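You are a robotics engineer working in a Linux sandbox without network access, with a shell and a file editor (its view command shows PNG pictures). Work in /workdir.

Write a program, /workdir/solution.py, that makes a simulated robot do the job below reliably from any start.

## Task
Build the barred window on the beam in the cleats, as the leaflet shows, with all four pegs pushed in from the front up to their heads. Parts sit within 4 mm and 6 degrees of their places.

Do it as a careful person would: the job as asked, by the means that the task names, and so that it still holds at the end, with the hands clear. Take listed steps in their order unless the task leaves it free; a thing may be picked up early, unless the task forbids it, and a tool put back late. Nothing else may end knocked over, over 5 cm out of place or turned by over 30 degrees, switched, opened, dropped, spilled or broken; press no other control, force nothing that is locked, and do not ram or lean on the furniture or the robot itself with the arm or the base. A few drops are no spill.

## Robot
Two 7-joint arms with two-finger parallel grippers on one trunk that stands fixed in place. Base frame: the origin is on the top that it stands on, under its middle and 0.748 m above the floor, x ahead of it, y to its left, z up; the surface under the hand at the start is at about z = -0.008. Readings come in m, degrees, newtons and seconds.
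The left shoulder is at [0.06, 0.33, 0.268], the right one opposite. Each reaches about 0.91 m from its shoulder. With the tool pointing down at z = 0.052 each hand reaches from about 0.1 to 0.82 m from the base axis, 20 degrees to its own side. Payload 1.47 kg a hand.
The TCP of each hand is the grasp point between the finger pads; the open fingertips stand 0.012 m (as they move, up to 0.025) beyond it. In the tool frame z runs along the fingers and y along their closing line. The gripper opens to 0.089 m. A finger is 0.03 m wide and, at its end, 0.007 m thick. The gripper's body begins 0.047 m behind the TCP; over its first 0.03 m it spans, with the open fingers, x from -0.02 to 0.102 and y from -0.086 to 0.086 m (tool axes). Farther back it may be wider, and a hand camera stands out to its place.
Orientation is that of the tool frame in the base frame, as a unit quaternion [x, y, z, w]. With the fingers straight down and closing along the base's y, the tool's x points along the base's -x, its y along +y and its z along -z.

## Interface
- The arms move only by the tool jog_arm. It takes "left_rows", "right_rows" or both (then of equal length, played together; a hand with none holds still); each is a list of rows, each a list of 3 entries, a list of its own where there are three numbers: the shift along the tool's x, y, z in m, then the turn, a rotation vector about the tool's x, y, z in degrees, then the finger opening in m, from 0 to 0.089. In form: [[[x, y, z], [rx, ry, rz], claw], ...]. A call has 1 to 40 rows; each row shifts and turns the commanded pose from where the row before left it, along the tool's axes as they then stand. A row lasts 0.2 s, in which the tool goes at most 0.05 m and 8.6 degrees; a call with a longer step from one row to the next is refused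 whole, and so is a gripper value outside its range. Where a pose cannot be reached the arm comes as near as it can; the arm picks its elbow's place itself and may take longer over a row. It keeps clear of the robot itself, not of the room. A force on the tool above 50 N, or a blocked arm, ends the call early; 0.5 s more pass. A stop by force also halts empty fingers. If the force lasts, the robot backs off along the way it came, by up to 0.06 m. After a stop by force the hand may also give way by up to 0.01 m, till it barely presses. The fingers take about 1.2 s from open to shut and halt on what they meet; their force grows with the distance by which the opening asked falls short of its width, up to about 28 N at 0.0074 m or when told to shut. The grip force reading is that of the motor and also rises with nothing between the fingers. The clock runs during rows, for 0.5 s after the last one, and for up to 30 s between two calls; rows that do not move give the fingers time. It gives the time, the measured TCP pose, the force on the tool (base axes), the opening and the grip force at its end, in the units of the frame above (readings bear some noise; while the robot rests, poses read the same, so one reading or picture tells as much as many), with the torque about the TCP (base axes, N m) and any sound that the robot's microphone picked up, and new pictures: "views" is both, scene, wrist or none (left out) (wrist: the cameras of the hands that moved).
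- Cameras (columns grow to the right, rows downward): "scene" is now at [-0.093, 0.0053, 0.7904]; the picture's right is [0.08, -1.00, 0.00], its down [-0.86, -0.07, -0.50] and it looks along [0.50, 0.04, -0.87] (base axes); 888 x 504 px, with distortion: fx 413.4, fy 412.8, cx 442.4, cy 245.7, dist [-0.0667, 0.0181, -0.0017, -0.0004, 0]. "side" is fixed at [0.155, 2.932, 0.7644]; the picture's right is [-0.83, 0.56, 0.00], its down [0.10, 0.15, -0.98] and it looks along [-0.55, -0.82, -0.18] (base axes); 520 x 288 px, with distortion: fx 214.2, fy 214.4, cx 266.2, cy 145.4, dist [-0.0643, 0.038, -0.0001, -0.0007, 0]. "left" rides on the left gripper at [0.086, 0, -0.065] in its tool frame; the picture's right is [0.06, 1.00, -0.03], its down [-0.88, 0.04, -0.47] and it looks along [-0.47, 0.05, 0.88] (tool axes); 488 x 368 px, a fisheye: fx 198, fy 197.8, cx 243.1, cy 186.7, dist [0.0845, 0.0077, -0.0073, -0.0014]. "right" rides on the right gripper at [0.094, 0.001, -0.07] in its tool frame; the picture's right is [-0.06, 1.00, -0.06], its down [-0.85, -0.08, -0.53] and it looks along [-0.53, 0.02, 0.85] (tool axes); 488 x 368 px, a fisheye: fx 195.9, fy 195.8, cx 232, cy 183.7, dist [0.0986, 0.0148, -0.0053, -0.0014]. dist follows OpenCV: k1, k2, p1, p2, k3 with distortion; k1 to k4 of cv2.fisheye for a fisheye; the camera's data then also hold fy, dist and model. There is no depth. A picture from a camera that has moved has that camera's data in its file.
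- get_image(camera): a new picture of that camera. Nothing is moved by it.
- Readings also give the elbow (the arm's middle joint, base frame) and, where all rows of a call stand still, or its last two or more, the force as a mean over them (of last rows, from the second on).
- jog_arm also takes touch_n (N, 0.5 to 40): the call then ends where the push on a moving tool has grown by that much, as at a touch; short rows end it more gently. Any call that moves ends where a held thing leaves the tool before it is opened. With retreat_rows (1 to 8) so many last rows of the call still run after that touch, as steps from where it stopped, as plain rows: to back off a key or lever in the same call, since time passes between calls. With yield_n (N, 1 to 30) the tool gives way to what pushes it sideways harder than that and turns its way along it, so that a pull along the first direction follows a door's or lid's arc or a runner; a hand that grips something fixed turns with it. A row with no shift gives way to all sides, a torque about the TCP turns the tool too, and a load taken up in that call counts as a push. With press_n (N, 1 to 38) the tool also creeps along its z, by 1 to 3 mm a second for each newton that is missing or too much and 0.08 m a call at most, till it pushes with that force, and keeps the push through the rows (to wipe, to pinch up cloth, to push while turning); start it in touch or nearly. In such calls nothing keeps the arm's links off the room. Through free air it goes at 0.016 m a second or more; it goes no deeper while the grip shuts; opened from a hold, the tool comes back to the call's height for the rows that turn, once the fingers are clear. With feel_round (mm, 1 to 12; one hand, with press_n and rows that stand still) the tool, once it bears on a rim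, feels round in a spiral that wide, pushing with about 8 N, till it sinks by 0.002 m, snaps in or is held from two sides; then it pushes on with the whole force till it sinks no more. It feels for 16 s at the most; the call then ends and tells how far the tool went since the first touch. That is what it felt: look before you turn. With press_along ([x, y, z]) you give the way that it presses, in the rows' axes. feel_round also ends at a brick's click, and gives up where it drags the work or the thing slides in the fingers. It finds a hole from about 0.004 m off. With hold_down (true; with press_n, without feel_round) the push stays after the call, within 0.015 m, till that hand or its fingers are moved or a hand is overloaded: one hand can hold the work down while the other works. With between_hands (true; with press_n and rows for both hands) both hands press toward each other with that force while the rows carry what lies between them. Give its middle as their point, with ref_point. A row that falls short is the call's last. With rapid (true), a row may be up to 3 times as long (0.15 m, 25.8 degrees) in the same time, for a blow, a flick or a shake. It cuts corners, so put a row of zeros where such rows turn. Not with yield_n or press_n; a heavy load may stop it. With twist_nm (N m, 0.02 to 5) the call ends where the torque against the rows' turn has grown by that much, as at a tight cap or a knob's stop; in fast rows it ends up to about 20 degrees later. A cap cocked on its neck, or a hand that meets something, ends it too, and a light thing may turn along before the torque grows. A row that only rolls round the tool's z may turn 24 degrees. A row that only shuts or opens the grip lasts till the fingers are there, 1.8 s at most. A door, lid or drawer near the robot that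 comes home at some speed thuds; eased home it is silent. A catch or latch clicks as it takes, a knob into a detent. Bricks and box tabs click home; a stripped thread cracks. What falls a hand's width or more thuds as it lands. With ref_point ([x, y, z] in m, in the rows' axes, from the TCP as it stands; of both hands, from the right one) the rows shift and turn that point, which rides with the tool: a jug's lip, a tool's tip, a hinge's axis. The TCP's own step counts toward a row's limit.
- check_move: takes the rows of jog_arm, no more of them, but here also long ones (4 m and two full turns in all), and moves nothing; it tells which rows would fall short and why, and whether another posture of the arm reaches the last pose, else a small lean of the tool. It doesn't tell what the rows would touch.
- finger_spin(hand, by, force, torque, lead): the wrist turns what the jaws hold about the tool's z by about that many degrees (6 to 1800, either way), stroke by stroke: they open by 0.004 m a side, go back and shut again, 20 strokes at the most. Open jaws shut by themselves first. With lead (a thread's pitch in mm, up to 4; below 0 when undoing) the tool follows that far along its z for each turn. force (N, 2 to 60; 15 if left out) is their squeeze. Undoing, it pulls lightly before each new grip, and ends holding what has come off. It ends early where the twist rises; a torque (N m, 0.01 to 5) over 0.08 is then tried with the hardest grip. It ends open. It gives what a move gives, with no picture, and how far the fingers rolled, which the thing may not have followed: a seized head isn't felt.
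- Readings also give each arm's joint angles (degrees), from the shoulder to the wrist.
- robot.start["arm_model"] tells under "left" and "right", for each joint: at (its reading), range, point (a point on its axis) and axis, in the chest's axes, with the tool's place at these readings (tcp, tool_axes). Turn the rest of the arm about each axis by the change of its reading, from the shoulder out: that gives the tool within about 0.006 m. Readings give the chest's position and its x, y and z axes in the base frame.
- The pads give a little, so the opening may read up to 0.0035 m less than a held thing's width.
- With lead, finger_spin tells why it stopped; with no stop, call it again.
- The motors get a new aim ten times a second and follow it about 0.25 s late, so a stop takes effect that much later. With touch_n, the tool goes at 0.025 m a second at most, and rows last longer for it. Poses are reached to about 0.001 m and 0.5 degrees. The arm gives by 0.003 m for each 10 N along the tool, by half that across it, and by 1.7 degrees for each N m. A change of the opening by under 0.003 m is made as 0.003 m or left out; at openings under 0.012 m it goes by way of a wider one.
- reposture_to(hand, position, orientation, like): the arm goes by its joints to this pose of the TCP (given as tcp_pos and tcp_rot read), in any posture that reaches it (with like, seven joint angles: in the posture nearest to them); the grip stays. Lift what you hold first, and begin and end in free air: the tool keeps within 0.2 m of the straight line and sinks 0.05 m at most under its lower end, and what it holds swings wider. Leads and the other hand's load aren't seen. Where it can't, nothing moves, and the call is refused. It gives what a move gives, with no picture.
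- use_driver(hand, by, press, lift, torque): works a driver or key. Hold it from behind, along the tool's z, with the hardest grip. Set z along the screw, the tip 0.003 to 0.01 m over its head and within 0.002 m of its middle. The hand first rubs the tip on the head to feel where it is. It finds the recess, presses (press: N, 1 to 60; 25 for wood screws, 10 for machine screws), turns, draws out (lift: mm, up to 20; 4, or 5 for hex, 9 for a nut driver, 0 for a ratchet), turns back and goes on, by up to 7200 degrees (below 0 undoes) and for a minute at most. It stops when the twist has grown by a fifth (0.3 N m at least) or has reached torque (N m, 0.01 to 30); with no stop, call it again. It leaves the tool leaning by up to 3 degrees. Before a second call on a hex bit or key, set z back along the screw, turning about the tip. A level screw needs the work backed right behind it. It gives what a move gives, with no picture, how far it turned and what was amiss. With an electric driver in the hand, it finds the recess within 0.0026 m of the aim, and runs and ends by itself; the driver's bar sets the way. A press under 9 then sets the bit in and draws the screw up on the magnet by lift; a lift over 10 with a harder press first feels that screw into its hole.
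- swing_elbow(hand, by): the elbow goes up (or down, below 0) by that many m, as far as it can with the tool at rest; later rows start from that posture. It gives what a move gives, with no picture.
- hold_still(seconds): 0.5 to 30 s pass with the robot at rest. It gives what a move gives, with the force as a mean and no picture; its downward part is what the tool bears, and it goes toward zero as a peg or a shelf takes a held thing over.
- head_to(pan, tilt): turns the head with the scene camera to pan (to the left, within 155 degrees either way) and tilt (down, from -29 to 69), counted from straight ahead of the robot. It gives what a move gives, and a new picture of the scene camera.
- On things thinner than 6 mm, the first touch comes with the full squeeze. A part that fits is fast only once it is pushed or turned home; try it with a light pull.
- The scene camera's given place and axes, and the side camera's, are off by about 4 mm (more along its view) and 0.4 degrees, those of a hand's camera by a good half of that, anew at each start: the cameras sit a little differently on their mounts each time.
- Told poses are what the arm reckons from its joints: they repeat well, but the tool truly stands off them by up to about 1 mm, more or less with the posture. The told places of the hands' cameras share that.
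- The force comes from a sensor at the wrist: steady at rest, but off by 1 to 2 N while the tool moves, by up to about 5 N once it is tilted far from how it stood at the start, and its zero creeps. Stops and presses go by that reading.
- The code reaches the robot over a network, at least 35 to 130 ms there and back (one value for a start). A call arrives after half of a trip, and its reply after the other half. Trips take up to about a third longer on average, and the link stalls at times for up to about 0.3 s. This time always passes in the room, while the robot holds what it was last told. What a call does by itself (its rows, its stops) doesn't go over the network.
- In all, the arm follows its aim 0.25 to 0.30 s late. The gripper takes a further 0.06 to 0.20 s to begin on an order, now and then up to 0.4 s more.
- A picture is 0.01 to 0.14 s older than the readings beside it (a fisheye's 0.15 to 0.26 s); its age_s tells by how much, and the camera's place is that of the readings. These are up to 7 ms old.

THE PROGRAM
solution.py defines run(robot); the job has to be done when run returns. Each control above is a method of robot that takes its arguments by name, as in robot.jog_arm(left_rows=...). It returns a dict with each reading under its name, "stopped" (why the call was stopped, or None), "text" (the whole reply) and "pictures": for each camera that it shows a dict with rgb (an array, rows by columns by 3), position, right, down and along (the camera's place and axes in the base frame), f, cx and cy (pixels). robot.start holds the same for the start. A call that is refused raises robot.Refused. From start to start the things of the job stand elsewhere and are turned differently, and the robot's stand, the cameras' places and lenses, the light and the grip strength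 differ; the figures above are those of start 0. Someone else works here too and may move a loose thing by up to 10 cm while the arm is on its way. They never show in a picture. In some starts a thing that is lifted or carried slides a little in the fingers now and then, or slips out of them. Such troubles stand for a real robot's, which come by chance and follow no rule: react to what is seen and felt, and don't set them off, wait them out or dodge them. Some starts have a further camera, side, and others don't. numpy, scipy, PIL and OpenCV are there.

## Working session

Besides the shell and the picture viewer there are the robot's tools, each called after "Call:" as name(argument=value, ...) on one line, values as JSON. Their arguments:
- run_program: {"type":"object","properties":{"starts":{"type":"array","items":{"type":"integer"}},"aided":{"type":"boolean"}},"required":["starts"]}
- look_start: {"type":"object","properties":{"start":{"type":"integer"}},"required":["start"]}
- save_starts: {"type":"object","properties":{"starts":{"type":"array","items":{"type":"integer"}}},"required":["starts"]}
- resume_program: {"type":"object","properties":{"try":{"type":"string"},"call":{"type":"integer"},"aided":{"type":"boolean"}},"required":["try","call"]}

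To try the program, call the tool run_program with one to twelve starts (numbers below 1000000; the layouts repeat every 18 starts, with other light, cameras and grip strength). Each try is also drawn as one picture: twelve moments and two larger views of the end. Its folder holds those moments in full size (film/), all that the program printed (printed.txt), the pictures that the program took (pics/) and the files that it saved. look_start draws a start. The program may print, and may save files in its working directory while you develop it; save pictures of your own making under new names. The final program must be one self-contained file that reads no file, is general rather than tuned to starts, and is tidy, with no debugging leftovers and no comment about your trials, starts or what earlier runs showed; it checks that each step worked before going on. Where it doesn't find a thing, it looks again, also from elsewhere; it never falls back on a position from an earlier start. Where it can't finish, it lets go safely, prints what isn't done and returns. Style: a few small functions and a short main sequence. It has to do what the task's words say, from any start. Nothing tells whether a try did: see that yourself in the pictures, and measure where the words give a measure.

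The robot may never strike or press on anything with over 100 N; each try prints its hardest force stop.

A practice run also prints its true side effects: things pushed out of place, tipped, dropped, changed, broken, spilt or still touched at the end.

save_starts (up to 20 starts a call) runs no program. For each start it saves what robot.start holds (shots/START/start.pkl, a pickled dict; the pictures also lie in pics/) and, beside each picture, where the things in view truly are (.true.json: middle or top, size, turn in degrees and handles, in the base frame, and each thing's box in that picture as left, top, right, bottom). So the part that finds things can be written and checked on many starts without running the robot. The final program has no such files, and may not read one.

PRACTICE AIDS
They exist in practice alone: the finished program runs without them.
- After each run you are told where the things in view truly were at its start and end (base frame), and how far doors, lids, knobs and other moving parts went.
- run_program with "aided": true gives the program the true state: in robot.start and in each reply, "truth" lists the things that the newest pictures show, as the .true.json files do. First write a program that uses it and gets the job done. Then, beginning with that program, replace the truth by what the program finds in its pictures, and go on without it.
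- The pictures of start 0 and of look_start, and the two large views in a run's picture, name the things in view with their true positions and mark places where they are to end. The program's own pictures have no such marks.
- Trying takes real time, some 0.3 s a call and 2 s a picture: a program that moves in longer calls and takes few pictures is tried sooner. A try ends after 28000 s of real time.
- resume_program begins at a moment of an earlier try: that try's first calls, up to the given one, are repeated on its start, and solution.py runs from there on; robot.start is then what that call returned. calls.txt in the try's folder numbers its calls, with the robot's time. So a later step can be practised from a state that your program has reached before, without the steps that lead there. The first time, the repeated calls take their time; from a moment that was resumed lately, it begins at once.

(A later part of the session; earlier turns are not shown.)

```bash
cd /workdir && cat src/f_site.py src/g_survey.py
```

```text
# ---------------------------------------------------------------- getting about

UNSURVEYED = box((-0.2, 1), (-1, 1), (-0.1, 0.22))[None]


class Site:
    """What is known of the bench: the bottom beam, the loose parts and those built in."""

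    def __init__(self, robot):
        self.arms = [Arm(robot, "left"), Arm(robot, "right")]
        self.beam, self.loose, self.built, self.lost = None, [], [], []
        self.leaflet, self.keep_out = leaflet(0, 0.33), UNSURVEYED

    @property
    def frame(self):
        """Maps the kit's nominal measures in the window's frame to the base frame."""
        return self.beam.pose @ np.diag([self.beam.scale] * 3 + [1])

    def at(self, x, y, z):
        return self.beam.pose @ shift(*np.multiply((x, y, z), self.beam.scale))

    def point(self, x, y, z=0.0):
        return self.at(x, y, z)[:3, 3]

    def parts(self, *without):
        """The parts that are not in a hand."""
        without = [None, *without] + [arm.load for arm in self.arms]
        return [part for part in [self.beam] + self.loose + self.built if part not in without]

    def solids(self, *without):
        """Boxes round what things can rest on."""
        return np.vstack([self.frame @ FURNITURE] + [part.boxes() for part in self.parts(*without)])

    def obstacles(self, *without):
        """Boxes round all that the arms keep clear of."""
        return np.vstack([MAST, self.keep_out] + ([self.solids(*without), self.frame @ self.leaflet] if self.beam else []))

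    def lose(self, part):
        self.loose.remove(part)
        self.lost.append(part)

    def other(self, arm):
        return self.arms[arm is self.arms[0]]

    def nearer(self, point):
        return self.arms[int(point[1] < 0)]

    def view(self, arm):
        picture, other = arm.picture(), self.other(arm)
        bodies = [boxes for each in self.arms for boxes in (each.pose @ each.hand(each.opening), each.column)]
        return View(picture, arm, np.vstack([MAST, *bodies, *other.chain.boxes(other.q[None])]))


def crowding(gaps):
    """A cost that grows as gaps shrink under 3 cm."""
    return (1 - gaps / 0.03) ** 2


def raised(arm, ends, postures, height, wander):
    """Poses and postures over the two ends of a way, drawn toward the shoulder where the arm would be stretched."""
    rise = np.maximum(0, height - ends[:, 2:3, 3])
    ends = pose(rise * Z + RANDOM.normal(0, wander, (2, 3))) @ ends
    for _ in range(4):
        q, miss = arm.chain.solve(postures, ends, 10)
        stretched = (q[:, 3:4] < 0.7) & (rise > 0)
        if not stretched.any():
            break
        ends = pose(0.05 * stretched * unit((arm.chain.shoulder - ends[:, :3, 3]) * (1, 1, 0))) @ ends
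    return ends, q, miss.max() < 0.002 and not stretched.any()


def routes(arm, goal, posture, obstacles, wander):
    """Ways that rise, swing over and come down to the goal with the arm and its load clear, best first.

    Where the swing is high above everything, it may go by the joints to the posture given with it.
    """
    riding, found = arm.hand(arm.opening), []
    if arm.load:
        riding = np.vstack([riding] + [pose(-sag * goal[2, :3]) @ arm.hold @ arm.load.solids for sag in (0, 0.02)])
    for height in (0, 0.1, 0.18, 0.26, 0.33, 0.38, 0.44, 0.5):
        ends, q, reached = raised(arm, np.array([arm.aim, goal]), np.array([arm.q, posture]), height, wander)
        swing = np.linspace(*q, int(np.abs(q[1] - q[0]).max() / 0.4) + 2)
        way = [arm.aim, ends[0], *arm.chain.forward(swing)[0][1:-1], ends[1], goal]
        gaps = clearance(densify(way, 0.012, 5)[:, None] @ riding, np.vstack([obstacles, arm.column]))
        if not reached or gaps.min() < min(0.008, gaps[0], gaps[-1]) - 0.001:
            continue
        trails = [(trail, None) for trail in [arm.chain.follow(arm.q, way)] if trail is not None]
        if carry(ends[:, None] @ riding, CORNERS)[..., 2].min() > 0.285:
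            trails.append((np.vstack([arm.q, swing, posture]), q[1]))
        for trail, by_joints in trails:
            links = clearance(arm.chain.boxes(trail), obstacles)
            if links.min() > min(0.005, links[0] - 0.003):
                cost = (1 + 30 * crowding(gaps)).sum() + 100 * crowding(links).max() + 10 * (by_joints is not None)
                found.append((cost + 150 * np.abs(trail[-1] - posture).max() ** 2, way, by_joints))
    return sorted(found, key=lambda route: route[0])


def travel(site, arm, goal, posture, keep_clear=NO_BOXES):
    """Takes the tool through free air to a goal, with the arm in about that posture."""
    if np.allclose(goal, arm.aim):
        return
    obstacles = np.vstack([site.obstacles(arm.load), site.other(arm).boxes(), keep_clear])
    for wander in (0, 0.02, 0.04, 0.06, 0.08):
        for _, way, by_joints in routes(arm, goal, posture, obstacles, wander)[:3]:
            if by_joints is not None:
                if not arm.would_reach(way[:2]):
                    continue
                arm.glide(way[1])
                way = way[-2:] if arm.reposture(by_joints) else way[1:]
            if arm.would_reach(way):
                return arm.glide(*way[1:], rest=2)
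            if by_joints is not None:
                break
    raise NoWay("there is no free way")


def rate(arm, goals, riding, obstacles, margin):
    """Postures for each goal and their costs, infinite where the arm can't reach or isn't clear by the margin."""
    postures, costs = np.zeros((len(goals), 2, 7)), np.full((len(goals), 2), np.inf)
    gaps = clearance(goals[:, None] @ riding, np.vstack([obstacles, arm.column]))
    free = gaps > margin
    if free.any():
        postures[free], strain = arm.chain.postures(goals[free])
        links = clearance(arm.chain.boxes(postures[free].reshape(-1, 7)), obstacles).reshape(-1, 2)
        costs[free] = np.where(links > 0.008 + margin, strain + crowding(links) + crowding(gaps[free, None]), np.inf)
    return postures, costs


def best_few(costs):
    """The indices of a few cheap goals, each with its better posture."""
    return [(i, costs[i].argmin()) for i in np.argsort(costs.min(1))[:6] if np.isfinite(costs[i].min())]


def go_to_best(site, arm, goals, penalties, keep_clear=NO_BOXES):
    """Takes an empty hand to the cheapest of many goals."""
    obstacles = np.vstack([site.obstacles(), site.other(arm).boxes(), keep_clear])
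    postures, costs = rate(arm, goals, arm.hand(arm.opening), obstacles, 0.015)
    costs += penalties[:, None] + 0.12 * np.abs(postures - arm.q).max(-1)
    for i, j in best_few(costs):
        with suppress(NoWay):
            return travel(site, arm, goals[i], postures[i, j])
    raise NoWay("there is no place for the hand")


def aim_camera(site, arm, target, distance, sights, keep_clear=NO_BOXES):
    """Takes a hand camera to where it sees a point from about that far, along one of the lines of sight."""
    yaw, tilt, aside, factor = RANDOM.uniform((0, -90, -0.8, 0), (360, 45, 0.8, 1), (12000, 4)).T
    turned, gaze = turn(Z, yaw) @ turn(Y, 180 - tilt), turn(Y, -20)[:3, 2]
    eyes = target - distance * (1 + 1.4 * factor[:, None] ** 2) * carry(turned, unit(gaze + aside[:, None, None] * Y))[:, 0]
    goals = np.vstack([arm.aim[None], pose(eyes) @ turned @ pose(-arm.mount[:3, 3])])
    rays = target - (goals @ arm.mount)[:, :3, 3]
    screens = np.vstack([MAST, arm.column, site.other(arm).boxes()] + [part.cores() for part in site.parts()])
    penalties = (1.5 * np.abs(np.linalg.norm(rays, axis=1) / distance - 1) + 4 * (1 - unit(rays) @ unit(sights).T).min(1)
                 + ((unit(rays)[:, None] @ goals[:, :3, :3])[:, 0] - gaze) ** 2 @ (6, 2.5, 4)
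                 + 2 * hidden(target, target - rays, screens))
    penalties[0] -= 0.3
    tried = np.r_[0, np.argsort(penalties - 0.7 * RANDOM.gumbel(size=len(goals)))[:900]]
    go_to_best(site, arm, goals[tried], penalties[tried], keep_clear)


def look_at(site, arm, target, distance, *sights):
    """A list with a view of a point along a line of sight in the window's axes; empty if the arm can't get there."""
    with suppress(NoWay):
        aim_camera(site, arm, target, distance, sights @ (site.beam.pose if site.beam else UPRIGHT)[:3, :3].T)
        return [site.view(arm)]
    return []


def stand_aside(site, arm, keep_clear=NO_BOXES):
    side = np.sign(arm.chain.shoulder[1])
    bearing, reach, yaw = np.array(list(product(range(0, 121, 20), (0.3, 0.42), range(0, 360, 60)))).T
    goals = pose(arm.chain.shoulder) @ turn(Z, side * bearing) @ pose(np.outer(reach, X) + 0.1 * Z) @ turn(Z, yaw) @ DOWN
    away = np.linalg.norm((goals[:, :3, 3] - site.beam.centre)[:, :2], axis=1)
    go_to_best(site, arm, goals, 6 * np.maximum(0, 0.5 - away), keep_clear)


def make_room(site, arm, posture):
    """Takes the other arm aside if it is in this one's way to a posture."""
    needed = arm.boxes(np.linspace(arm.q, posture, 4))
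    if clearance(site.other(arm).boxes()[None, len(COLUMN):], needed)[0] < 0.03:
        stand_aside(site, site.other(arm), needed)


# ---------------------------------------------------------------- finding the parts

KIT = {  # how many there are, and the part of the bench where they are looked for first
    "top beam": (1, (-0.03, 0.03), (0.07, 0.12)), "post": (2, (0.2, 0.65), (-0.2, 0.3)),
    "strap": (2, (-0.22, 0.22), (0.13, 0.2)), "bar": (6, (-0.45, -0.25), (-0.12, 0.12)),
    "collar": (4, (0, 0.55), (-0.33, 0.08)), "peg": (4, (-0.16, 0.16), (-0.13, -0.04))}
RACK = [(x, y, 0.1) for x, y in product((-0.316, -0.386), (-0.065, 0, 0.065))]
OVERVIEW = [((0.42, 0.1), (0.1, 0.3, -1)), ((-0.3, 0.03), (-0.4, 0.2, -1)), ((0.05, 0.08), (0.4, 0.2, -1)),
            ((0.12, -0.2), (0.2, -0.5, -1)), ((-0.3, 0), (0.5, -0.1, -1)), ((0.45, -0.15), (-0.2, -0.4, -1)),
            ((0.22, -0.17), (-0.1, -0.4, -1)), ((0.35, 0.05), (0.6, 0, -1)), ((0.3, 0.08), (-0.6, 0, -1))]
SURE, LIKELY = 0.55, 0.38


def level(part, mm, degrees):
    """A part's freedom to move along and about the base frame's axes."""
    return pose(part.centre), spread(mm, degrees)


def find_beam(site):
    views = [site.view(arm) for arm in site.arms]
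    for y in (0.15, -0.15, 0.35, -0.35, 0, None):
        score, beam = best(map(spot_beam, views))
        if score > 0.45 and fit([(beam, *level(beam, 8, (0, 0, 2)))], views, (), (5, 4, 3, 2, 1.5), True)[0] > 0.55:
            site.beam = beam
            return
        if y is not None:
            views += look_at(site, site.nearer((0, y)), np.array([0.33, y, 0]), 0.4, (0.2, 0, -1))
    raise Trouble("the bottom beam was not found")


def overview(site):
    return sum((look_at(site, site.arms[spot[0] > 0.15], site.point(*spot), 0.36, sight) for spot, sight in OVERVIEW), [])


def close_ups(site):
    """Views of the beam from four sides with each hand."""
    views = []
    for arm, side in zip(site.arms, SIDES):
        stand_aside(site, site.other(arm))
        for x, sight in ((0.05, (0, 0.6, -1)), (0, (0.7, 0, -1)), (-0.05, (0, -0.6, -1)), (0, (-0.7, 0, -1))):
            views += look_at(site, arm, site.point(x * side, -0.03, 0.03), 0.17, sight)
    return views


def calibrate(site, views):
    fit([(site.beam, *level(site.beam, 8, (0, 0, 2)))], views, site.loose, FAR, calibrate=True)


def find_leaflet(site, views):
    """Finds where along the back of the board the white leaflet stands."""
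    xs = np.arange(-0.4, 0.401, 0.01)
    points = carry(site.frame @ shift(y=0.262) @ turn(X, -28), np.array(list(product(xs, [0], np.arange(0.02, 0.2, 0.01)))))
    white, count = 0, 1
    for view in views:
        seen, grey = view.sees(points, NO_BOXES), view.picture["rgb"].min(2)
        u, v = np.rint(view.project(points)[0].T * seen).astype(int)
        white += (seen * grey[v, u] / np.percentile(grey, 98)).reshape(len(xs), -1).sum(1)
        count += seen.reshape(len(xs), -1).sum(1)
    site.leaflet = leaflet(xs[np.convolve(white / count, np.ones(45), "same").argmax()], 0.24)


def locate(site, kind, region, views, fallen=False):
    """Searches a region (a flat box) in the views for one more part of a kind; gives a score and the best guess."""
    part, solids, found = Part(kind, None, site.beam.scale), site.solids(), []
    for _ in range(3):
        area = region
        for _ in range(2):
            spots = carry(area, RANDOM.uniform(-1, 1, (15000, 3)))
            scored = [(confirm(guess, views, site.parts(), level(guess, 4, 5)), guess)
                      for guess in search(part, resting_poses(part, spots, solids, fallen), views, solids)]
            score, guess = best(item for item in scored if clearance(item[1].cores()[None], solids)[0] > -0.003)
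            area = pose(guess.centre, 0.03 * np.eye(3)) if guess else region
            found.append((score, guess))
        if best(found)[0] > SURE + 0.15 * fallen:
            break
    log("locate", kind, round(best(found)[0], 2), best(found)[1] and (inverse(site.beam.pose) @ best(found)[1].pose)[:3, 2:].T.ravel().round(3))
    return best(found)


def missing(site, kind):
    return KIT[kind][0] - sum(part.kind == kind for part in site.parts())


def locate_all(site, kinds, views):
    for kind in kinds:
        while missing(site, kind):
            score, part = locate(site, kind, site.frame @ box(*KIT[kind][1:], (0, 0)), views)
            if score < LIKELY:
                break
            site.loose.append(part)


def survey(site):
    """Finds the beam and the loose parts, and calibrates the hand cameras on the beam."""
    find_beam(site)
    views = overview(site)
    calibrate(site, views)
    find_leaflet(site, views)
    for bar in [Part("bar", site.at(*hole), site.beam.scale) for hole in RACK]:
        if confirm(bar, views, site.parts(), level(bar, (3, 3, 1), 1.5)) > LIKELY:
            site.loose.append(bar)
    locate_all(site, ("top beam", "post"), views)
    site.keep_out = UNSURVEYED if missing(site, "post") or missing(site, "bar") else shift(z=-0.17) @ UNSURVEYED
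    views += close_ups(site)
    calibrate(site, views)
    for part in site.loose:
        part.scale = site.beam.scale
        log("again", part.kind, confirm(part, views, site.parts(part), level(part, 3, 2)))
    locate_all(site, KIT, views)
    site.keep_out = NO_BOXES
    site.lost = [Part(kind, site.at(*np.mean(KIT[kind][1:], 1), 0), site.beam.scale)
                 for kind in KIT for _ in range(missing(site, kind))]


def look_round(site, spot, distance):
    """Views of a spot from three sides."""
    sights = turn(Z, RANDOM.uniform(0, 120) + np.arange(0, 360, 120))[:, :3, :3] @ (0.6, 0, -1)
    stand_aside(site, site.other(site.nearer(spot)))
    return sum((look_at(site, site.nearer(spot), spot, distance, sight) for sight in sights), [])


def look_for(site, lost):
    """Looks for a part that has moved or fallen: first round where it was, then all over the bench."""
    def candidate(region):
        score, part = locate(site, lost.kind, region, views, fallen=True)
        if score < 0.25:
            return score, part
        views.extend(look_round(site, part.centre, 0.14 + 0.5 * part.corners.max()))
        return locate(site, lost.kind, pose(part.centre, 0.04 * np.eye(3)), views, fallen=True)

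    site.keep_out = shift(z=-0.16) @ UNSURVEYED
    views = look_round(site, lost.centre * (1, 1, 0), 0.38 if lost.kind == "post" else 0.28)
    score, part = candidate(pose(lost.centre, 0.17 * np.eye(3)))
    if score < SURE - 0.1 * (lost.kind == "peg"):
        views += overview(site)
        score, part = best([(score, part), candidate(site.frame @ box((-0.7, 0.7), (-0.4, 0.35), (0, 0)))])
    site.keep_out = NO_BOXES
    dump(views, [part] if part else [], "l")
    if score > LIKELY:
        site.lost.remove(lost)
        site.loose.append(part)
        while clearance(part.cores()[None], site.frame @ site.leaflet)[0] < 0:
            site.leaflet = shift(y=0.003) @ site.leaflet @ np.diag([0.99, 1, 1, 1])
```

```bash
cd /workdir && cat src/h_plan.py src/i_work.py
```

```text
# ---------------------------------------------------------------- choosing a grip

TILTS = range(-90, 91, 15)
GRIPS = {  # heights on the part; turns of the hand round it; its tilts; how far beyond the TCP that height is held
    "post": [((0.055, 0.03, 0), turn(Z, [0, 90]), TILTS, (0.008, 0.016, 0.023))],
    "bar": [((0.066, 0.04, 0), [UPRIGHT], TILTS, (0.005, 0.013, 0.021, 0.023))],
    "collar": [((0.014, 0.004), [UPRIGHT], TILTS, (0.018, 0.021, 0.023))],
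    "strap": [((0,), [UPRIGHT], (0,), (0.016, 0.02, 0.0225, 0.024))],
    "top beam": [((0,), [UPRIGHT], (0, -15, 15), (0.012, 0.024)), ((0,), turn(X, [90]), (0,), (0.034,)),
                 ((0,), shift(y=-0.01) @ turn(X, [90]), (-40, 40), (0.034,))],
    "peg": [((0,), shift(y=-0.005) @ turn(Z, [90, -90]), (-20, -14, 0, 14, 20), (0.0235, 0.026)),  # across the head
            ((0.005,), turn(Z, [0, 180]), (-50, 50), (0.0272,)),                                # by a corner of it
            ((0,), turn(Z, [0, 180]), (-25, 25), (0.0304,))]}
SPINS = {"post": turn(Z, [0, 180]), "bar": turn(Z, np.arange(0, 360, 15)), "collar": turn(Z, np.arange(0, 360, 15)),
         "strap": turn(Z, [0, 180]), "top beam": turn(Z, [0, 180]), "peg": turn(Y, [0, 90, 180, 270])}
LET_GO = 0.008
WORK_SPACE = box((-0.4, 0.4), (-0.4, 0.25), (0, 0.1))[None]

Grip = namedtuple("Grip", "penalty tool width opening")
Plan = namedtuple("Plan", "cost arm part place grip take give q_take q_give")
Place = namedtuple("Place", "seat out entry leeway mates hover", defaults=(Z, 0, 0, (), 0.032))
Place.__doc__ = """Where a part belongs, the direction from which it comes, how far out it first meets its mates,
how far out it may be let go, those mates, and how far short of them it stops to be looked at."""


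def grips(part):
    """The ways to hold a part, with the tool's pose in the part's frame, best first."""
    found = []
    for rank, family in enumerate(GRIPS[part.kind]):
        for (i, height), (_, turned), (_, tilt), (j, depth), (k, gap) in product(
                *map(enumerate, [*family, (0.013, 0.007)])):
            tool = shift(z=height * part.scale) @ turned @ turn(Y, 180 + tilt) @ shift(z=-depth)
            width = np.ptp(carry(part.solids[0], CORNERS) @ tool[:3, 1])
            found.append(Grip(rank + 0.25 * (i + j) + 0.6 * k + abs(tilt) / 150, tool, width, width + gap))
    return sorted(found, key=lambda grip: grip.penalty)


def stand_off(part):
    """How far the hand stays back from a part before and after it holds it."""
    return {"post": 0.09, "bar": 0.09, "peg": 0.033}.get(part.kind, 0.06)


def swept(boxes, by):
    return np.vstack([pose(share * by) @ boxes for share in (0, 0.33, 0.67, 1)])


def rate_gives(arm, place, gives, hand, obstacles):
    """For each pose of the tool on a part: how far out from its place it has to let go, postures and costs."""
    outs = np.arange(0, place.entry + place.hover + 0.002, 0.003)
    way = pose(outs[:, None] * place.out)[:, None] @ place.seat @ gives
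    gaps = clearance(way.reshape(-1, 1, 4, 4) @ hand, obstacles).reshape(way.shape[:2])
    last = np.minimum(np.maximum.accumulate(gaps[::-1] < (0.002 if place.entry else 0)).sum(0), len(outs) - 1)
    goals, costs = way[last, np.arange(len(gives))], np.full((len(gives), 2), np.inf)
    postures, near = np.zeros((len(gives), 2, 7)), outs[last] <= place.leeway
    if near.any():
        postures[near], costs[near] = rate(arm, goals[near], hand, obstacles, 0)
    return outs[last], postures, costs + (8 * outs[last] + 0.3 * (lean(-goals[:, :3, 2]) / 90) ** 2)[:, None]


def plan_move(site, part, place, obstacles, doubt):
    """The cheapest arm and grip that take a part to a place, or None. With doubt, the choice varies."""
    spins, plan = SPINS[part.kind], None
    turns = spins if part.kind in ("peg", "top beam") else np.vstack([spins, turn(X, 180) @ spins])
    for grip, arm in product(grips(part), site.arms):
        if plan and 1.5 * grip.penalty + 1.2 > plan.cost:
            break
        hand, fixed = arm.hand(grip.opening), np.vstack([obstacles, site.other(arm).column])
        if clearance((grip.tool @ hand[:4])[None], part.solids)[0] < 0.003:
            continue
        takes, gives = turns @ grip.tool, spins @ grip.tool
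        q_take, take_costs = rate(arm, part.pose @ takes, swept(hand, -stand_off(part) * Z), fixed, 0.0005)
        if np.isinf(take_costs).all():
            continue
        _, q_give, give_costs = rate_gives(arm, place, gives, arm.hand(grip.width + LET_GO), fixed)
        costs = (take_costs.reshape(-1, 1) + give_costs.ravel() + grip.penalty + RANDOM.uniform(0, doubt)
                 + RANDOM.uniform(0, doubt, (take_costs.size, 1))
                 + 0.08 * np.abs(q_take.reshape(-1, 1, 7) - q_give.reshape(-1, 7)).max(-1))
        i, j = np.unravel_index(costs.argmin(), costs.shape)
        if costs[i, j] < (plan.cost if plan else np.inf):
            plan = Plan(costs[i, j], arm, part, place, grip, takes[i // 2], gives[j // 2],
                        q_take.reshape(-1, 7)[i], q_give.reshape(-1, 7)[j])
    return plan


def cheapest(plans, good):
    """The first plan that costs less than good, else the cheapest, else None."""
    found = []
    for plan in filter(None, plans):
        found.append(plan)
        if plan.cost < good:
            break
    return min(found, key=lambda plan: plan.cost, default=None)


def free_spots(site, part, rest, obstacles):
    """Poses in which a part rests steadily on flat ground with room round it, those easiest to get to first."""
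    spots = carry(site.frame @ box((-0.68, 0.68), (-0.25, 0.36), (0, 0)), RANDOM.uniform(-1, 1, (1500, 3)))
    poses = pose(spots * (1, 1, 0)) @ turn(Z, RANDOM.uniform(0, 360, len(spots))) @ rest
    corners = carry(poses, part.corners)
    heights = ground(corners + 0.015 * unit(corners - poses[:, None, :3, 3]), site.frame @ FLOORS)
    poses[:, 2, 3] = heights[:, 0] - corners[..., 2].min(1)
    things = obstacles[carry(obstacles, CORNERS)[..., 2].max(1) > site.beam.centre[2] + 0.002]
    things = np.vstack([things, MAST, site.frame @ WORK_SPACE if part.kind == "top beam" else NO_BOXES]
                       + [arm.column for arm in site.arms])
    poses = poses[(np.ptp(heights, axis=1) == 0) & (clearance(poses[:, None] @ part.solids, things, 0.04) > 0.035)
                  & (np.abs(carry(inverse(site.beam.pose), corners)[..., :2]) < (0.7, 0.38)).all((1, 2))]
    return poses[np.argsort(np.linalg.norm(poses[:, :3, 3] - site.beam.centre, axis=1)
                            + RANDOM.uniform(0, 0.3, len(poses)))[:12]]


def plan_stopover(site, part, place, doubt):
    """A plan to set a part down at a spot from where it can be taken to its place, or None."""
    def both_legs(spot):
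        onward = plan_move(site, part.moved(spot), place, obstacles, doubt)
        plan = onward and plan_move(site, part, Place(spot), obstacles, doubt)
        return plan and plan._replace(cost=plan.cost + onward.cost)

    obstacles, rest = site.obstacles(part), LYING if part.kind in ("post", "bar") else UPRIGHT
    return cheapest(map(both_legs, free_spots(site, part, rest, obstacles)), 4.5 + 2 * doubt)


# ---------------------------------------------------------------- handling a part

def take(site, plan):
    """Looks at a part once more, grips it and lifts it."""
    arm, part, up = plan.arm, plan.part, stand_off(plan.part) * Z
    stand_aside(site, site.other(arm), arm.boxes(np.linspace(plan.q_take, plan.q_give, 4)))
    arm.grip(plan.grip.opening)
    travel(site, arm, pose(up) @ part.pose @ plan.take, plan.q_take)
    was = part.pose
    views = [site.view(arm)]
    score = confirm(part, views, site.parts(part), level(part, (3, 3, 0.5), (0.2, 0.2, 3)), FAR)
    log("take", part.kind, round(score, 2), ((part.pose - was)[:3, 3] * 1000).round(1), round(apart(was, part.pose)[1], 1)); dump(views, [part], "t")
    if score < 0.3:
        site.lose(part)
        raise Trouble(f"a {part.kind} is no longer where it was")
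    arm.glide(pose(up) @ part.pose @ plan.take)
    if not arm.feel(-up, 6, 0.004):
        arm.move(shift(z=0.001) @ arm.aim)
    if apart(arm.pose, part.pose @ plan.take)[0] < 0.005:
        arm.grip(0)
    if not -0.004 < arm.opening - plan.grip.width < 0.003:
        arm.grip(plan.grip.opening)
        arm.feel(up, 10, 0.005)
        site.lose(part)
        raise Trouble(f"the fingers missed a {part.kind}")
    offset = (inverse(arm.pose) @ part.pose @ plan.take)[:3, 3]
    arm.load, arm.hold = part, pose(offset * (1, 0, 1)) @ inverse(plan.give)
    arm.glide(pose(up) @ arm.aim, step=0.012)


def let_go(arm, away):
    """Opens the fingers a little, draws them back and takes the hand away from its load."""
    part, arm.load = arm.load, None
    part.pose = arm.pose @ arm.hold
    arm.grip(min(arm.opening + LET_GO, WIDE))
    back = arm.aim @ shift(z=-0.013)
    arm.move(back, back, pose(away) @ back, step=0.012, rest=1)


def bring(site, arm, place, doubt=0.0):
    """Carries the load, as it is now held, to a little way outside a place."""
    gives, obstacles = SPINS[arm.load.kind] @ inverse(arm.hold), np.vstack([site.obstacles(arm.load), site.other(arm).column])
    _, postures, costs = rate_gives(arm, place, gives, arm.hand(arm.opening + LET_GO), obstacles)
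    costs += 0.08 * np.abs(postures - arm.q).max(-1) + RANDOM.uniform(0, doubt, costs.shape)
    for i, j in best_few(costs):
        with suppress(NoWay):
            arm.hold = inverse(gives[i])
            make_room(site, arm, postures[i, j])
            travel(site, arm, pose((place.entry + place.hover) * place.out) @ place.seat @ gives[i], postures[i, j])
            return postures[i, j]
    raise NoWay(f"the {arm.load.kind} can't be brought to its place as it is held")


def set_down(site, arm, place):
    bring(site, arm, place)
    arm.feel(-(place.hover + 0.01) * Z, 4, 0.002)
    let_go(arm, stand_off(arm.load) * Z)


def put_aside(site, arm):
    """Sets the load down wherever there is room for it."""
    for rest in RESTS[arm.load.kind][::-1]:
        for spot in free_spots(site, arm.load, rest, site.obstacles(arm.load)):
            with suppress(NoWay):
                return set_down(site, arm, Place(spot))
    raise NoWay(f"there is no room to set a {arm.load.kind} down")


# ---------------------------------------------------------------- fitting a part in

def slid_holds(arm, hold, views):
    """The likeliest ways in which the load may have slid or turned between the fingers."""
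    holds, skew = hold[None], 3 * (arm.load.kind == "peg")
    for children, scatter in ((6000, 1), (80, 0.25), (80, 0.1)):
        steps = RANDOM.normal(0, scatter, (len(holds), children, 6)) * spread((10, 0.5, 13), (skew, 14, skew))
        brood = (twist(steps * RANDOM.choice([0.1, 1], steps.shape)) @ holds[:, None]).reshape(-1, 4, 4)
        holds = brood[np.argsort(-sum(view.scores(arm.load.edges[::2], arm.pose @ brood, 0) for view in views))]
        holds = holds[np.sort(np.unique(np.floor(holds[:, (0, 2), 3] / 0.008), axis=0, return_index=True)[1])[:25]]
    return [hold, *holds[:4]]


def lengthwise_holds(arm, hold, views):
    """The likeliest holds that differ only by a slide along the load, which few of its edges show."""
    along, edges = np.eye(3)[np.ptp(arm.load.corners, axis=0).argmax()], arm.load.edges
    holds = hold @ pose(np.outer(np.arange(-0.04, 0.04, 0.0007), along))
    scores = sum(view.scores(edges[np.abs(edges[:, 3:6] @ along) < 0.9], arm.pose @ holds, 1) for view in views)
    peaks = np.flatnonzero(scores == maximum_filter1d(scores, 13))
    return [hold, *holds[peaks[np.argsort(-scores[peaks])[:4]]]]


def play(site, part):
    """A built-in part's freedom to sway about the bottom beam."""
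    foot = pose(part.centre * (1, 1, 0) + site.point(0, 0, 0.03) * Z, site.beam.pose[:3, :3])
    return foot, {"beam": spread(0, 0), "top beam": spread(1, 0.3)}.get(part.kind, spread((0.3, 0.3, 0.5), 0.5))


def fit_beside(site, part, freedom, mates, views):
    """Fits a part together with the bottom beam and its mates. Gives its support and the mates as seen."""
    seen = [mate.moved(mate.pose) for mate in (site.beam, *mates)]
    free = [(part, *freedom)] + [(mate, *play(site, mate)) for mate in seen]
    return fit(free, views, site.parts(part, site.beam, *mates), FAR, sway=2.5)[0], seen[1:]


def sight_in(site, arm, place):
    """Sees with both hands' cameras how the load is held. Gives the seat, shifted to where its mates' tops are."""
    def trial(guess):
        load = arm.load.moved(arm.pose @ guess)
        support, mates = fit_beside(site, load, (arm.pose, spread((3, 1, 3), (0.7, 4, 0.7))), place.mates, views)
        return support - min(0.03, 3 * apart(load.pose, arm.pose @ arm.hold)[0]), inverse(arm.pose) @ load.pose, mates

    views, hold = [site.view(arm), site.view(site.other(arm))], arm.hold
    for guesses in (slid_holds, lengthwise_holds) * 2:
        support, hold, mates = best(map(trial, guesses(arm, hold, views)))
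    mouth = shift(*place.seat[:2, 3], site.point(0, 0, 0.21)[2])
    drifts = [(mate.pose @ inverse(was.pose) @ mouth - mouth)[:3, 3] for mate, was in zip(mates, place.mates)]
    note(site, views, [arm.load.moved(arm.pose @ hold), site.beam, *mates], arm, arm.load.moved(arm.pose @ hold), support, [], np.array(drifts or [0 * Z]))
    if support < 0.35:
        raise Trouble(f"the {arm.load.kind} can't be made out in the hand")
    arm.hold = hold
    return pose(np.mean(drifts or [0 * Z], 0)) @ place.seat


def watch(site, arm, place, posture):
    """Takes the other hand's camera to where it sees the load meet its place, across the first camera's view."""
    leading = (arm.load.corners @ place.seat[:3, :3].T @ place.out).min()
    mouth = place.seat[:3, 3] + (place.entry + leading) * place.out
    across = np.cross(place.out, mouth - (arm.aim @ arm.mount)[:3, 3])
    aim_camera(site, site.other(arm), mouth, 0.17 + 0.4 * arm.load.corners[:, 0].max(), np.outer(SIDES, across),
               arm.boxes(posture[None]))


def line_up(site, arm, place, aside):
    """Brings the load in line with its place, or a little aside, just outside it.

    Gives the tool's pose for letting go, or None if the load has slid too far for the hand to stay where it is.
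    """
    for _ in range(3):
        before = arm.hold
        seat = pose(aside) @ sight_in(site, arm, place)
        give = inverse(arm.hold)
        releases, _, costs = rate_gives(arm, place, give[None], arm.hand(arm.opening + LET_GO), site.obstacles(arm.load))
        if np.isinf(costs).all() or apart(inverse(before), give)[0] > 0.015 or apart(before, arm.hold)[1] > 5:
            return None
        outside = pose((place.entry + 0.008) * place.out) @ seat
        distance, degrees = apart(arm.pose @ arm.hold, outside)
        arm.glide(outside @ give, rest=2)
        if distance < 0.004 and degrees < 2:
            break
    return pose(releases[0] * place.out) @ seat @ give


def slide_in(arm, place, goal):
    """Pushes the load in toward the tool's goal: gently till it has entered, then firmly. Tells whether it is in."""
    def out():
        return (arm.pose @ arm.hold - place.seat)[:3, 3] @ place.out

    for force in (7, 20):
        to_go = (arm.pose - goal)[:3, 3] @ place.out
        if arm.feel(-(to_go + 0.001) * place.out, force, 0.002) or not 0.002 < out() < place.entry - 0.006:
            break
    log("out", round(out() * 1000, 1), "of", round(place.entry * 1000), "goal", round((goal @ arm.hold - place.seat)[:3, 3] @ place.out * 1000), force)
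    return out() < place.leeway + 0.004


def put_in(site, arm, place):
    """Carries the load to its place and fits it in under the eye of the other hand."""
    for attempt in range(5):
        watch(site, arm, place, bring(site, arm, place, 0.2 * attempt))
        goal = line_up(site, arm, place, np.cross(place.out, RANDOM.normal(0, 0.0004 * attempt, 3)))
        if goal is not None:
            outside = arm.aim
            if slide_in(arm, place, goal):
                site.lose(arm.load)
                return let_go(arm, stand_off(arm.load) * place.out)
            arm.glide(outside, step=0.008)
    raise Trouble(f"a {arm.load.kind} would not go in")


def press_home(site, part, place):
    """Pushes a part the rest of its way with the tips of shut fingers."""
    spin, tilt, roll = np.array(list(product(range(0, 360, 10), (10, 30, 45, 60, 70, 76), range(0, 360, 90)))).T
    outward = pose(rotation=Rotation.align_vectors(place.out, Z)[0].as_matrix())
    turned = outward @ turn(Z, spin) @ turn(Y, 180 - tilt) @ turn(Z, roll)
    tips = carry(turned, CORNERS * (0.014, 0.006, 0) + (fingertip(0) - 0.003) * Z)
    leading = (tips @ place.out < (tips @ place.out).min(1, keepdims=True) + 1e-4)[..., None]
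    face = place.seat[:3, 3] + (part.corners @ place.seat[:3, :3].T @ place.out).max() * place.out
    homes = pose(face - tips.mean(1, where=leading)) @ turned
    run_up = ((part.centre - place.seat[:3, 3]) @ place.out + 0.012) * place.out
    choices = []
    for arm in site.arms:
        free = clearance(homes[:, None] @ arm.hand(0), site.obstacles()) > 0.003
        goals, obstacles = pose(run_up) @ homes[free], np.vstack([site.obstacles(), site.other(arm).column])
        postures, costs = rate(arm, goals, arm.hand(0), obstacles, 0.002)
        costs += (tilt[free, None] / 80) ** 2 + RANDOM.uniform(0, 0.2, costs.shape)
        choices += [(costs[i, j], arm, goals[i], postures[i, j]) for i, j in best_few(costs)]
    for cost, arm, goal, posture in sorted(choices, key=lambda choice: choice[0]):
        with suppress(NoWay):
            log("PUSH", arm.name, round(cost, 1), (inverse(site.beam.pose) @ goal)[:3, (0, 2)].T.round(2))
            make_room(site, arm, posture)
            arm.grip(0)
            travel(site, arm, goal, posture, part.boxes())
            arm.feel(-run_up - 0.02 * place.out, 36, 0.0012)
            return arm.glide(goal, step=0.01)
    raise NoWay(f"the {part.kind} can't be pushed home")
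```

```bash
cd /workdir && cat src/k_main.py dev/hook.py dev/resume.sh dev/build.sh dev/ev.sh dev/lg.sh tmp/exp1.py tmp/sub.py; ls runs | tail -20
```

```text
# ---------------------------------------------------------------- the job

def steps(site):
    """The kinds of part and their places, in the leaflet's order."""
    def from_above(x, z, entry, leeway=0.0, reach=0.0):
        mates = [part for part in site.built if part.kind in ("bar", "post")
                 and np.linalg.norm((part.centre - site.point(x, 0))[:2]) < reach]
        return Place(site.at(x, 0, z), Z, entry * scale, leeway * scale, mates)

    def from_the_front(x, z):
        mates = [part for part in site.built if part.kind == "top beam" and z > 0.1]
        return Place(site.at(x, -0.033, z), -site.beam.pose[:3, 1], 0.048 * scale, 0.028 * scale, mates, 0.009)

    scale = site.beam.scale
    yield from (("post", from_above(side * POST_X, 0.115, 0.03)) for side in SIDES)
    yield from (("bar", from_above(x, 0.115, 0.021)) for x in BAR_X[::-1])
    for z in (0.062, 0.112):
        yield from (("collar", from_above(x, z, 0.233 - z, 0.2 - z, 0.02)) for x in BAR_X[[0, -1]])
        yield "strap", from_above(0, z + 0.025, 0.189 - z, 0.15 - z, 0.13)
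    yield "top beam", from_above(0, 0.21, 0.03, reach=0.2)
    yield from (("peg", from_the_front(side * POST_X, z)) for z, side in product((0.024, 0.206), SIDES))


def seen_out(site, part, place, views):
    """How far the views show a part to stand out of its seat; None where they don't show it on its way in."""
    def trial(out):
        guess = part.moved(pose(out * place.out) @ place.seat)
        return fit_beside(site, guess, level(guess, 2, 1.5), (), views)[0], guess.pose

    support, seen = best(map(trial, np.arange(0, place.entry, 0.004))) if views else (0, None)
    log("SEEN", part.kind, round(support, 2), views and ((inverse(place.seat) @ seen)[:3, 3] * 1000).round(1), views and np.degrees(rotvec(inverse(place.seat) @ seen)).round(1)); dump(views, [part.moved(seen), site.beam], "c")
    if support < 0.42 or np.linalg.norm(np.cross((seen - place.seat)[:3, 3], place.out)) > 0.005:
        return None
    part.pose = seen
    return (seen - place.seat)[:3, 3] @ place.out


def bring_home(site, part, place):
    """Looks whether a part is in its place, and pushes it in where it stands out. Tells whether it is home."""
    for _ in range(3):
        views = []
        for arm, side in zip(site.arms, SIDES):
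            views += look_at(site, arm, place.seat[:3, 3], 0.15 + 0.5 * part.corners.max(),
                             (-0.6 * side, 1, -0.7), (-0.6 * side, -1, -0.7))
        out = seen_out(site, part, place, views)
        if out is None:
            return False
        if out < 0.0025:
            site.lost.remove(part)
            site.built.append(part.moved(place.seat))
            return True
        press_home(site, part, place)
    raise Trouble(f"a {part.kind} won't go home")


def carry_out(site, plan):
    logplan(site, plan)
    take(site, plan)
    (put_in if plan.place.entry else set_down)(site, plan.arm, plan.place)


def build_in(site, kind, place, doubt):
    """One move toward having a part in its place. Tells whether it is in."""
    for part in [part for part in site.lost[::-1] if part.kind == kind]:
        if np.linalg.norm((part.centre - place.seat[:3, 3])[:2]) < 0.1 and bring_home(site, part, place):
            return True
        look_for(site, part)
    parts = sorted((part for part in site.loose if part.kind == kind),
                   key=lambda part: np.linalg.norm(part.centre - place.seat[:3, 3]))
    plan = cheapest((plan_move(site, part, place, site.obstacles(part), doubt) for part in parts), 2 + doubt)
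    plan = plan or cheapest((plan_stopover(site, part, place, doubt) for part in parts), np.inf)
    if not plan:
        raise Trouble(f"no {kind} can be gripped")
    carry_out(site, plan)
    return False


def clear_top_beam(site, doubt):
    """One move toward having the top beam where the bars won't hem it in. Tells whether it is there."""
    for part in [part for part in site.lost if part.kind == "top beam"]:
        look_for(site, part)
    for part in site.loose:
        if part.kind == "top beam" and clearance(part.cores()[None], site.frame @ WORK_SPACE)[0] < 0:
            plan = plan_stopover(site, part, Place(site.at(0, 0, 0.21), Z, 0.03), doubt)
            if not plan:
                raise Trouble("there is no room for the top beam")
            carry_out(site, plan)
            return False
    return True


def empty_hands(site):
    """Sets down what a hand still holds, and notes what it has lost."""
    site.keep_out = NO_BOXES
    for arm in site.arms:
        if arm.load:
            arm.grip(0)
            if arm.opening > 0.004:
                put_aside(site, arm)
                continue
            arm.load.pose = arm.pose @ arm.hold
            site.lose(arm.load)
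            arm.load = None


def persist(site, move, *arguments):
    """Repeats a move till it tells that it is done, choosing more freely after each trouble."""
    troubles = 0
    for _ in range(12):
        try:
            empty_hands(site)
            if move(site, *arguments, min(0.3 * troubles, 1.5)):
                return save(site)
        except Trouble as trouble:
            troubles += 1
            log("TROUBLE", trouble)
    raise Trouble("gave up")


def run(robot):
    site = Site(robot)
    if not restore(site):
        survey(site)
        save(site)
    done = len(site.built)
    for k, (kind, place) in enumerate(steps(site)):
        if k >= done:
            if kind == "bar":
                persist(site, clear_top_beam)
            persist(site, build_in, kind, place)
    for arm in site.arms:
        stand_aside(site, arm)


# ================= dev hook (not part of the final program)
import pickle, time, traceback, sys
np.set_printoptions(precision=4, suppress=True, linewidth=200)
_LOG = open("log.txt", "w", buffering=1)
_S = {"n": 0, "t": 0.0, "site": None, "truth": {}}
def log(*a): print(" ".join(" ".join(map(str, ("[%d %.0fs]" % (_S["n"], _S["t"]), *a))).split()).replace("[ ", "[").replace(" ]", "]"), file=_LOG)
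class _Spy:
    def __init__(s, r): s.r = r; s.start = r.start; s.Refused = r.Refused
    def __getattr__(s, name):
        f = getattr(s.r, name)
        def call(**k):
            try: d = f(**k)
            except s.r.Refused as e:
                _S["n"] += 1; log(name, "REFUSED", e); raise
            _S["n"] += 1; _S["t"] = d.get("time_s", _S["t"]); _S["last"] = d
            for p in d.get("pictures", {}).values(): p["n"] = _S["n"]
            if d.get("truth"): _S["truth"][_S["n"]] = d["truth"]
            h = "left" if "left_rows" in k or "left" in (k.get("hand"), k.get("camera")) else "right"
            known = ('left_', 'right_', 'time_s', 'chest', 'head pan', 'left joints allow', 'right joints allow', 'truth', 'stops so far')
            extra = [l[:260] for l in d["text"].split("\n") if not l.startswith(known)]
            opts = {a: (np.round(b, 3).tolist() if isinstance(b, (list, float)) else b) for a, b in k.items() if not a.endswith("rows") and a not in ("hand", "camera", "position", "orientation", "like")}
            if name == "check_move":
                if "fall short" in " ".join(d) or _S["n"] < 5: log("  check", h, extra)
            elif name == "get_image": log("  pic", h)
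            else:
                T = pose(d[h + "_tcp_pos"], Rotation.from_quat(d[h + "_tcp_rot"]).as_matrix())
                site = _S["site"]
                W = site.beam.pose if site and site.beam else np.eye(4)
                T = inverse(W) @ T; G = inverse(W) @ _S.get("goal", W)
                extra = [e for e in extra if not e.startswith("stopped in row")]
                log("  " + name[:3], h, len(k.get(h + "_rows", [])), opts or "", "p", (T[:3, 3] * 1000).round(1), "t%.0f" % lean(-T[:3, 2]), "e", ((T - G)[:3, 3] * 1000).round(1), np.degrees(rotvec(T @ inverse(G))).round(1), "F", (np.array(d[h + "_wrist_force"]) @ W[:3, :3]).round(1),
                    "M", (np.array(d[h + "_wrist_torque"]) @ W[:3, :3]).round(2), "w %.1f" % (1000 * d[h + "_opening"]), "q", np.round(d[h + "_joint angles"]).astype(int), (d["stopped"] or "").replace("the force on the tool changed by as much as was asked; the commanded pose now lies on the row's line, as far along as the tool got", "TOUCH"), extra or "")
            return d
        return call
def _vdump(v): return dict(picture=v.picture, arm=v.arm.name, hands=v.hands, err=v.arm.camera_error)
_Site_init = Site.__init__
def _init(self, robot): _Site_init(self, robot); _S["site"] = self
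Site.__init__ = _init
RESUME = globals().get("RESUME")
def _pd(ps): return [(p.kind, p.pose.tolist(), float(p.scale)) for p in ps]
def save(site):
    st = dict(leaflet=site.leaflet.tolist(), beam=_pd([site.beam]), loose=_pd(site.loose), built=_pd(site.built), err=[a.camera_error.tolist() for a in site.arms], mount=[a.mount.tolist() for a in site.arms],
              model=_S.setdefault("model", site.arms[0].robot.start.get("arm_model")))
    pickle.dump(st, open("state_%04d.pkl" % _S["n"], "wb")); log("SAVED", len(site.built))
def restore(site):
    if not RESUME: return False
    mk = lambda l: [Part(k, np.array(p), s) for k, p, s in l]
    site.beam, site.loose, site.built, site.keep_out = mk(RESUME["beam"])[0], mk(RESUME["loose"]), mk(RESUME["built"]), NO_BOXES
    site.leaflet = np.array(RESUME["leaflet"])
    for a, e, m in zip(site.arms, RESUME["err"], RESUME["mount"]): a.camera_error, a.mount = np.array(e), np.array(m)
    return True
def logplan(site, p):
    W = inverse(site.beam.pose)
    log("PLAN", p.part.kind, p.arm.name, "cost %.1f" % p.cost, "from", (W @ p.part.pose)[:3, 3].round(3), "to", (W @ p.place.seat)[:3, 3].round(3), "tilts %.0f %.0f" % (lean(-(p.part.pose @ p.take)[:3, 2]), lean(-(p.place.seat @ p.give)[:3, 2])),
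        "toolx", (W @ p.place.seat @ p.give)[:3, 0].round(1), np.degrees(p.q_take).round(), np.degrees(p.q_give).round())
def dump(views, parts, tag="v"):
    vs = [dict(_vdump(v), picture=dict(v.picture, rgb=cv2.imencode(".png", v.picture["rgb"])[1])) for v in views]
    site = _S["site"]
    pickle.dump(dict(views=vs, parts=_pd(parts), all=_pd(site.parts()), tools={a.name: (a.pose, a.hold if a.load else None) for a in site.arms}), open("%s_%04d.pkl" % (tag, _S["n"]), "wb"))
def note(site, views, parts, arm, load, trials, supports, drift):
    D = inverse(arm.pose) @ load.pose @ inverse(arm.hold)
    log("sight", load.kind, np.round(trials, 2), np.round(supports[1:], 2), "dhold", (D[:3, 3] * 1000).round(1), np.degrees(rotvec(D)).round(1), "drift", (drift @ site.beam.pose[:3, :3] * 1000).round(1))
    dump(views, parts)
def _wrap(name):
    f = getattr(Arm, name)
    def g(self, *a, **k):
        _S["goal"] = a[-1] if name == "move" else self.chain.forward(a[0][None])[0][0]
        return f(self, *a, **k)
    setattr(Arm, name, g)
_wrap("move"); _wrap("reposture")
_run = run
def run(robot):
    t0 = time.time(); c0 = time.process_time()
    spy = _Spy(robot)
    if RESUME:
        _S["n"] = RESUME["n"]
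        spy.start = dict(spy.hold_still(seconds=0.5), arm_model=RESUME["model"], pictures={n: spy.get_image(camera=n)["pictures"][n] for n in ("left", "right")})
    try: _run(spy)
    except Exception: log(traceback.format_exc()); print(traceback.format_exc()[-600:])
    print("calls %d robot %.0fs real %.0fs cpu %.0fs" % (_S["n"], _S["t"], time.time() - t0, time.process_time() - c0))
    if _S["truth"]: pickle.dump(_S["truth"], open("truth.pkl", "wb"))
#!/bin/sh
# resume.sh RUN CALL [extra files] : builds solution.py with the state saved at that call
cd /workdir; R=$1; N=$2; shift; shift
python -c "
import pickle,glob,json,pprint
d=pickle.load(open(glob.glob('runs/$R*/state_%04d.pkl'%$N)[0],'rb')); d['n']=$N
print('\nRESUME =',pprint.pformat(json.loads(json.dumps(d,default=lambda a:a.tolist())),width=200,compact=True))" > tmp/state.py && dev/build.sh "$@" tmp/state.py dev/hook.py && (cd tmp; python ../solution.py)
#!/bin/sh
# build.sh [extra files...] : concatenates the sources (and dev extras) into solution.py
cd /workdir && cat src/*.py "$@" > solution.py && python -m py_compile solution.py && wc -l solution.py
#!/bin/sh
# ev.sh RUN : events only
grep -vE "^\[[0-9]+ [0-9]+s\] (jog|rep|pic|check|hol|SAVED|again)" /workdir/runs/$1*/log.txt | sed -E 's/ drift .*//; s/ toolx.*//; s/\.0?([] ])/\1/g' | awk -v a=${2:-0} -v b=${3:-99999} '{n=substr($1,2)+0; if(n>=a&&n<=b) print}' | cut -c1-130
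#!/bin/sh
# lg.sh RUN FROM TO : log lines of these calls
awk -v a=$2 -v b=$3 '{n=substr($1,2)+0; if(n>=a&&n<=b) print}' /workdir/runs/$1*/log.txt | sed -E 's/ q \[[^]]*\]//; s/\.0?([] ])/\1/g' | grep -v "\] pic " | cut -c1-${4:-230}

def _probe(site, arm, out, n, d=0.002):
    top = [p for p in site.built if p.kind == "top beam"][0]
    t, b = top.moved(top.pose), site.beam.moved(site.beam.pose)
    W = inverse(site.beam.pose); goal = arm.aim; f0 = arm.force; p0 = arm.pose
    for k in range(n):
        goal = pose(-d * out) @ goal
        r = arm.robot.r.jog_arm(**{arm.name + "_rows": arm.rows(goal[None])}); arm.read(r); arm.aim = goal
        f1 = (arm.force - f0) @ out; e1 = (arm.pose - goal)[:3, 3] @ out
        r2 = arm.robot.r.hold_still(seconds=1); arm.read(r2)
        v = [site.view(site.other(arm))]
        fit([(t, *level(t, 3, 1.5)), (b, *level(b, (1, 3, 0.3), (1, 0, 0.5)))], v, site.parts(top, site.beam), FAR)
        log("P %2d went %.1f lag %.1f F %.1f then %.1f %.1f" % (k, (p0 - arm.pose)[:3, 3] @ out * 1000, e1 * 1000, f1, (arm.force - f0) @ out, (arm.pose - goal)[:3, 3] @ out * 1000),
            "top", ((W @ t.pose - W @ top.pose)[1:3, 3] * 1000).round(1), "beam", ((W @ b.pose)[1, 3] * 1000).round(1), r["stopped"] or "")
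        if abs((W @ t.pose - W @ top.pose)[1, 3]) > 0.012 or f1 > 33: break
def run(robot):
    global slide_in
    site = Site(robot); restore(site)
    slide_in = lambda arm, place, goal: _probe(site, arm, place.out, 18) or True
    pl = [p for k, p in steps(site) if k == "peg"]
    build_in(site, "peg", pl[0], 0); site.lost = []
    build_in(site, "peg", pl[3], 0)
def sub(f,a,b):
    import glob
    f=glob.glob('/workdir/src/%s_*.py'%f)[0] if len(f)==1 else f
    s=open(f).read(); assert s.count(a)==1,(f,s.count(a),a); open(f,'w').write(s.replace(a,b))
def redef(f,name,new):
    import glob,re
    f=glob.glob('/workdir/src/%s_*.py'%f)[0]; s=open(f).read()
    m=re.search(r'^( *)def %s\(.*?(?=\n+(?:\1|)(?! )\S|\n*\Z)'%name,s,re.S|re.M); assert m,name
    open(f,'w').write(s[:m.start()]+new.strip('\n')+s[m.end():])
010_start33
010_start6
011_start12
011_start13
011_start2
012_start12
012_start2
012_start31
012_start9
013_start2
013_start30
013_start31
013_start9
014_start2
014_start30
014_start31
015_start31
016_start31
017_start31
018_start31
```

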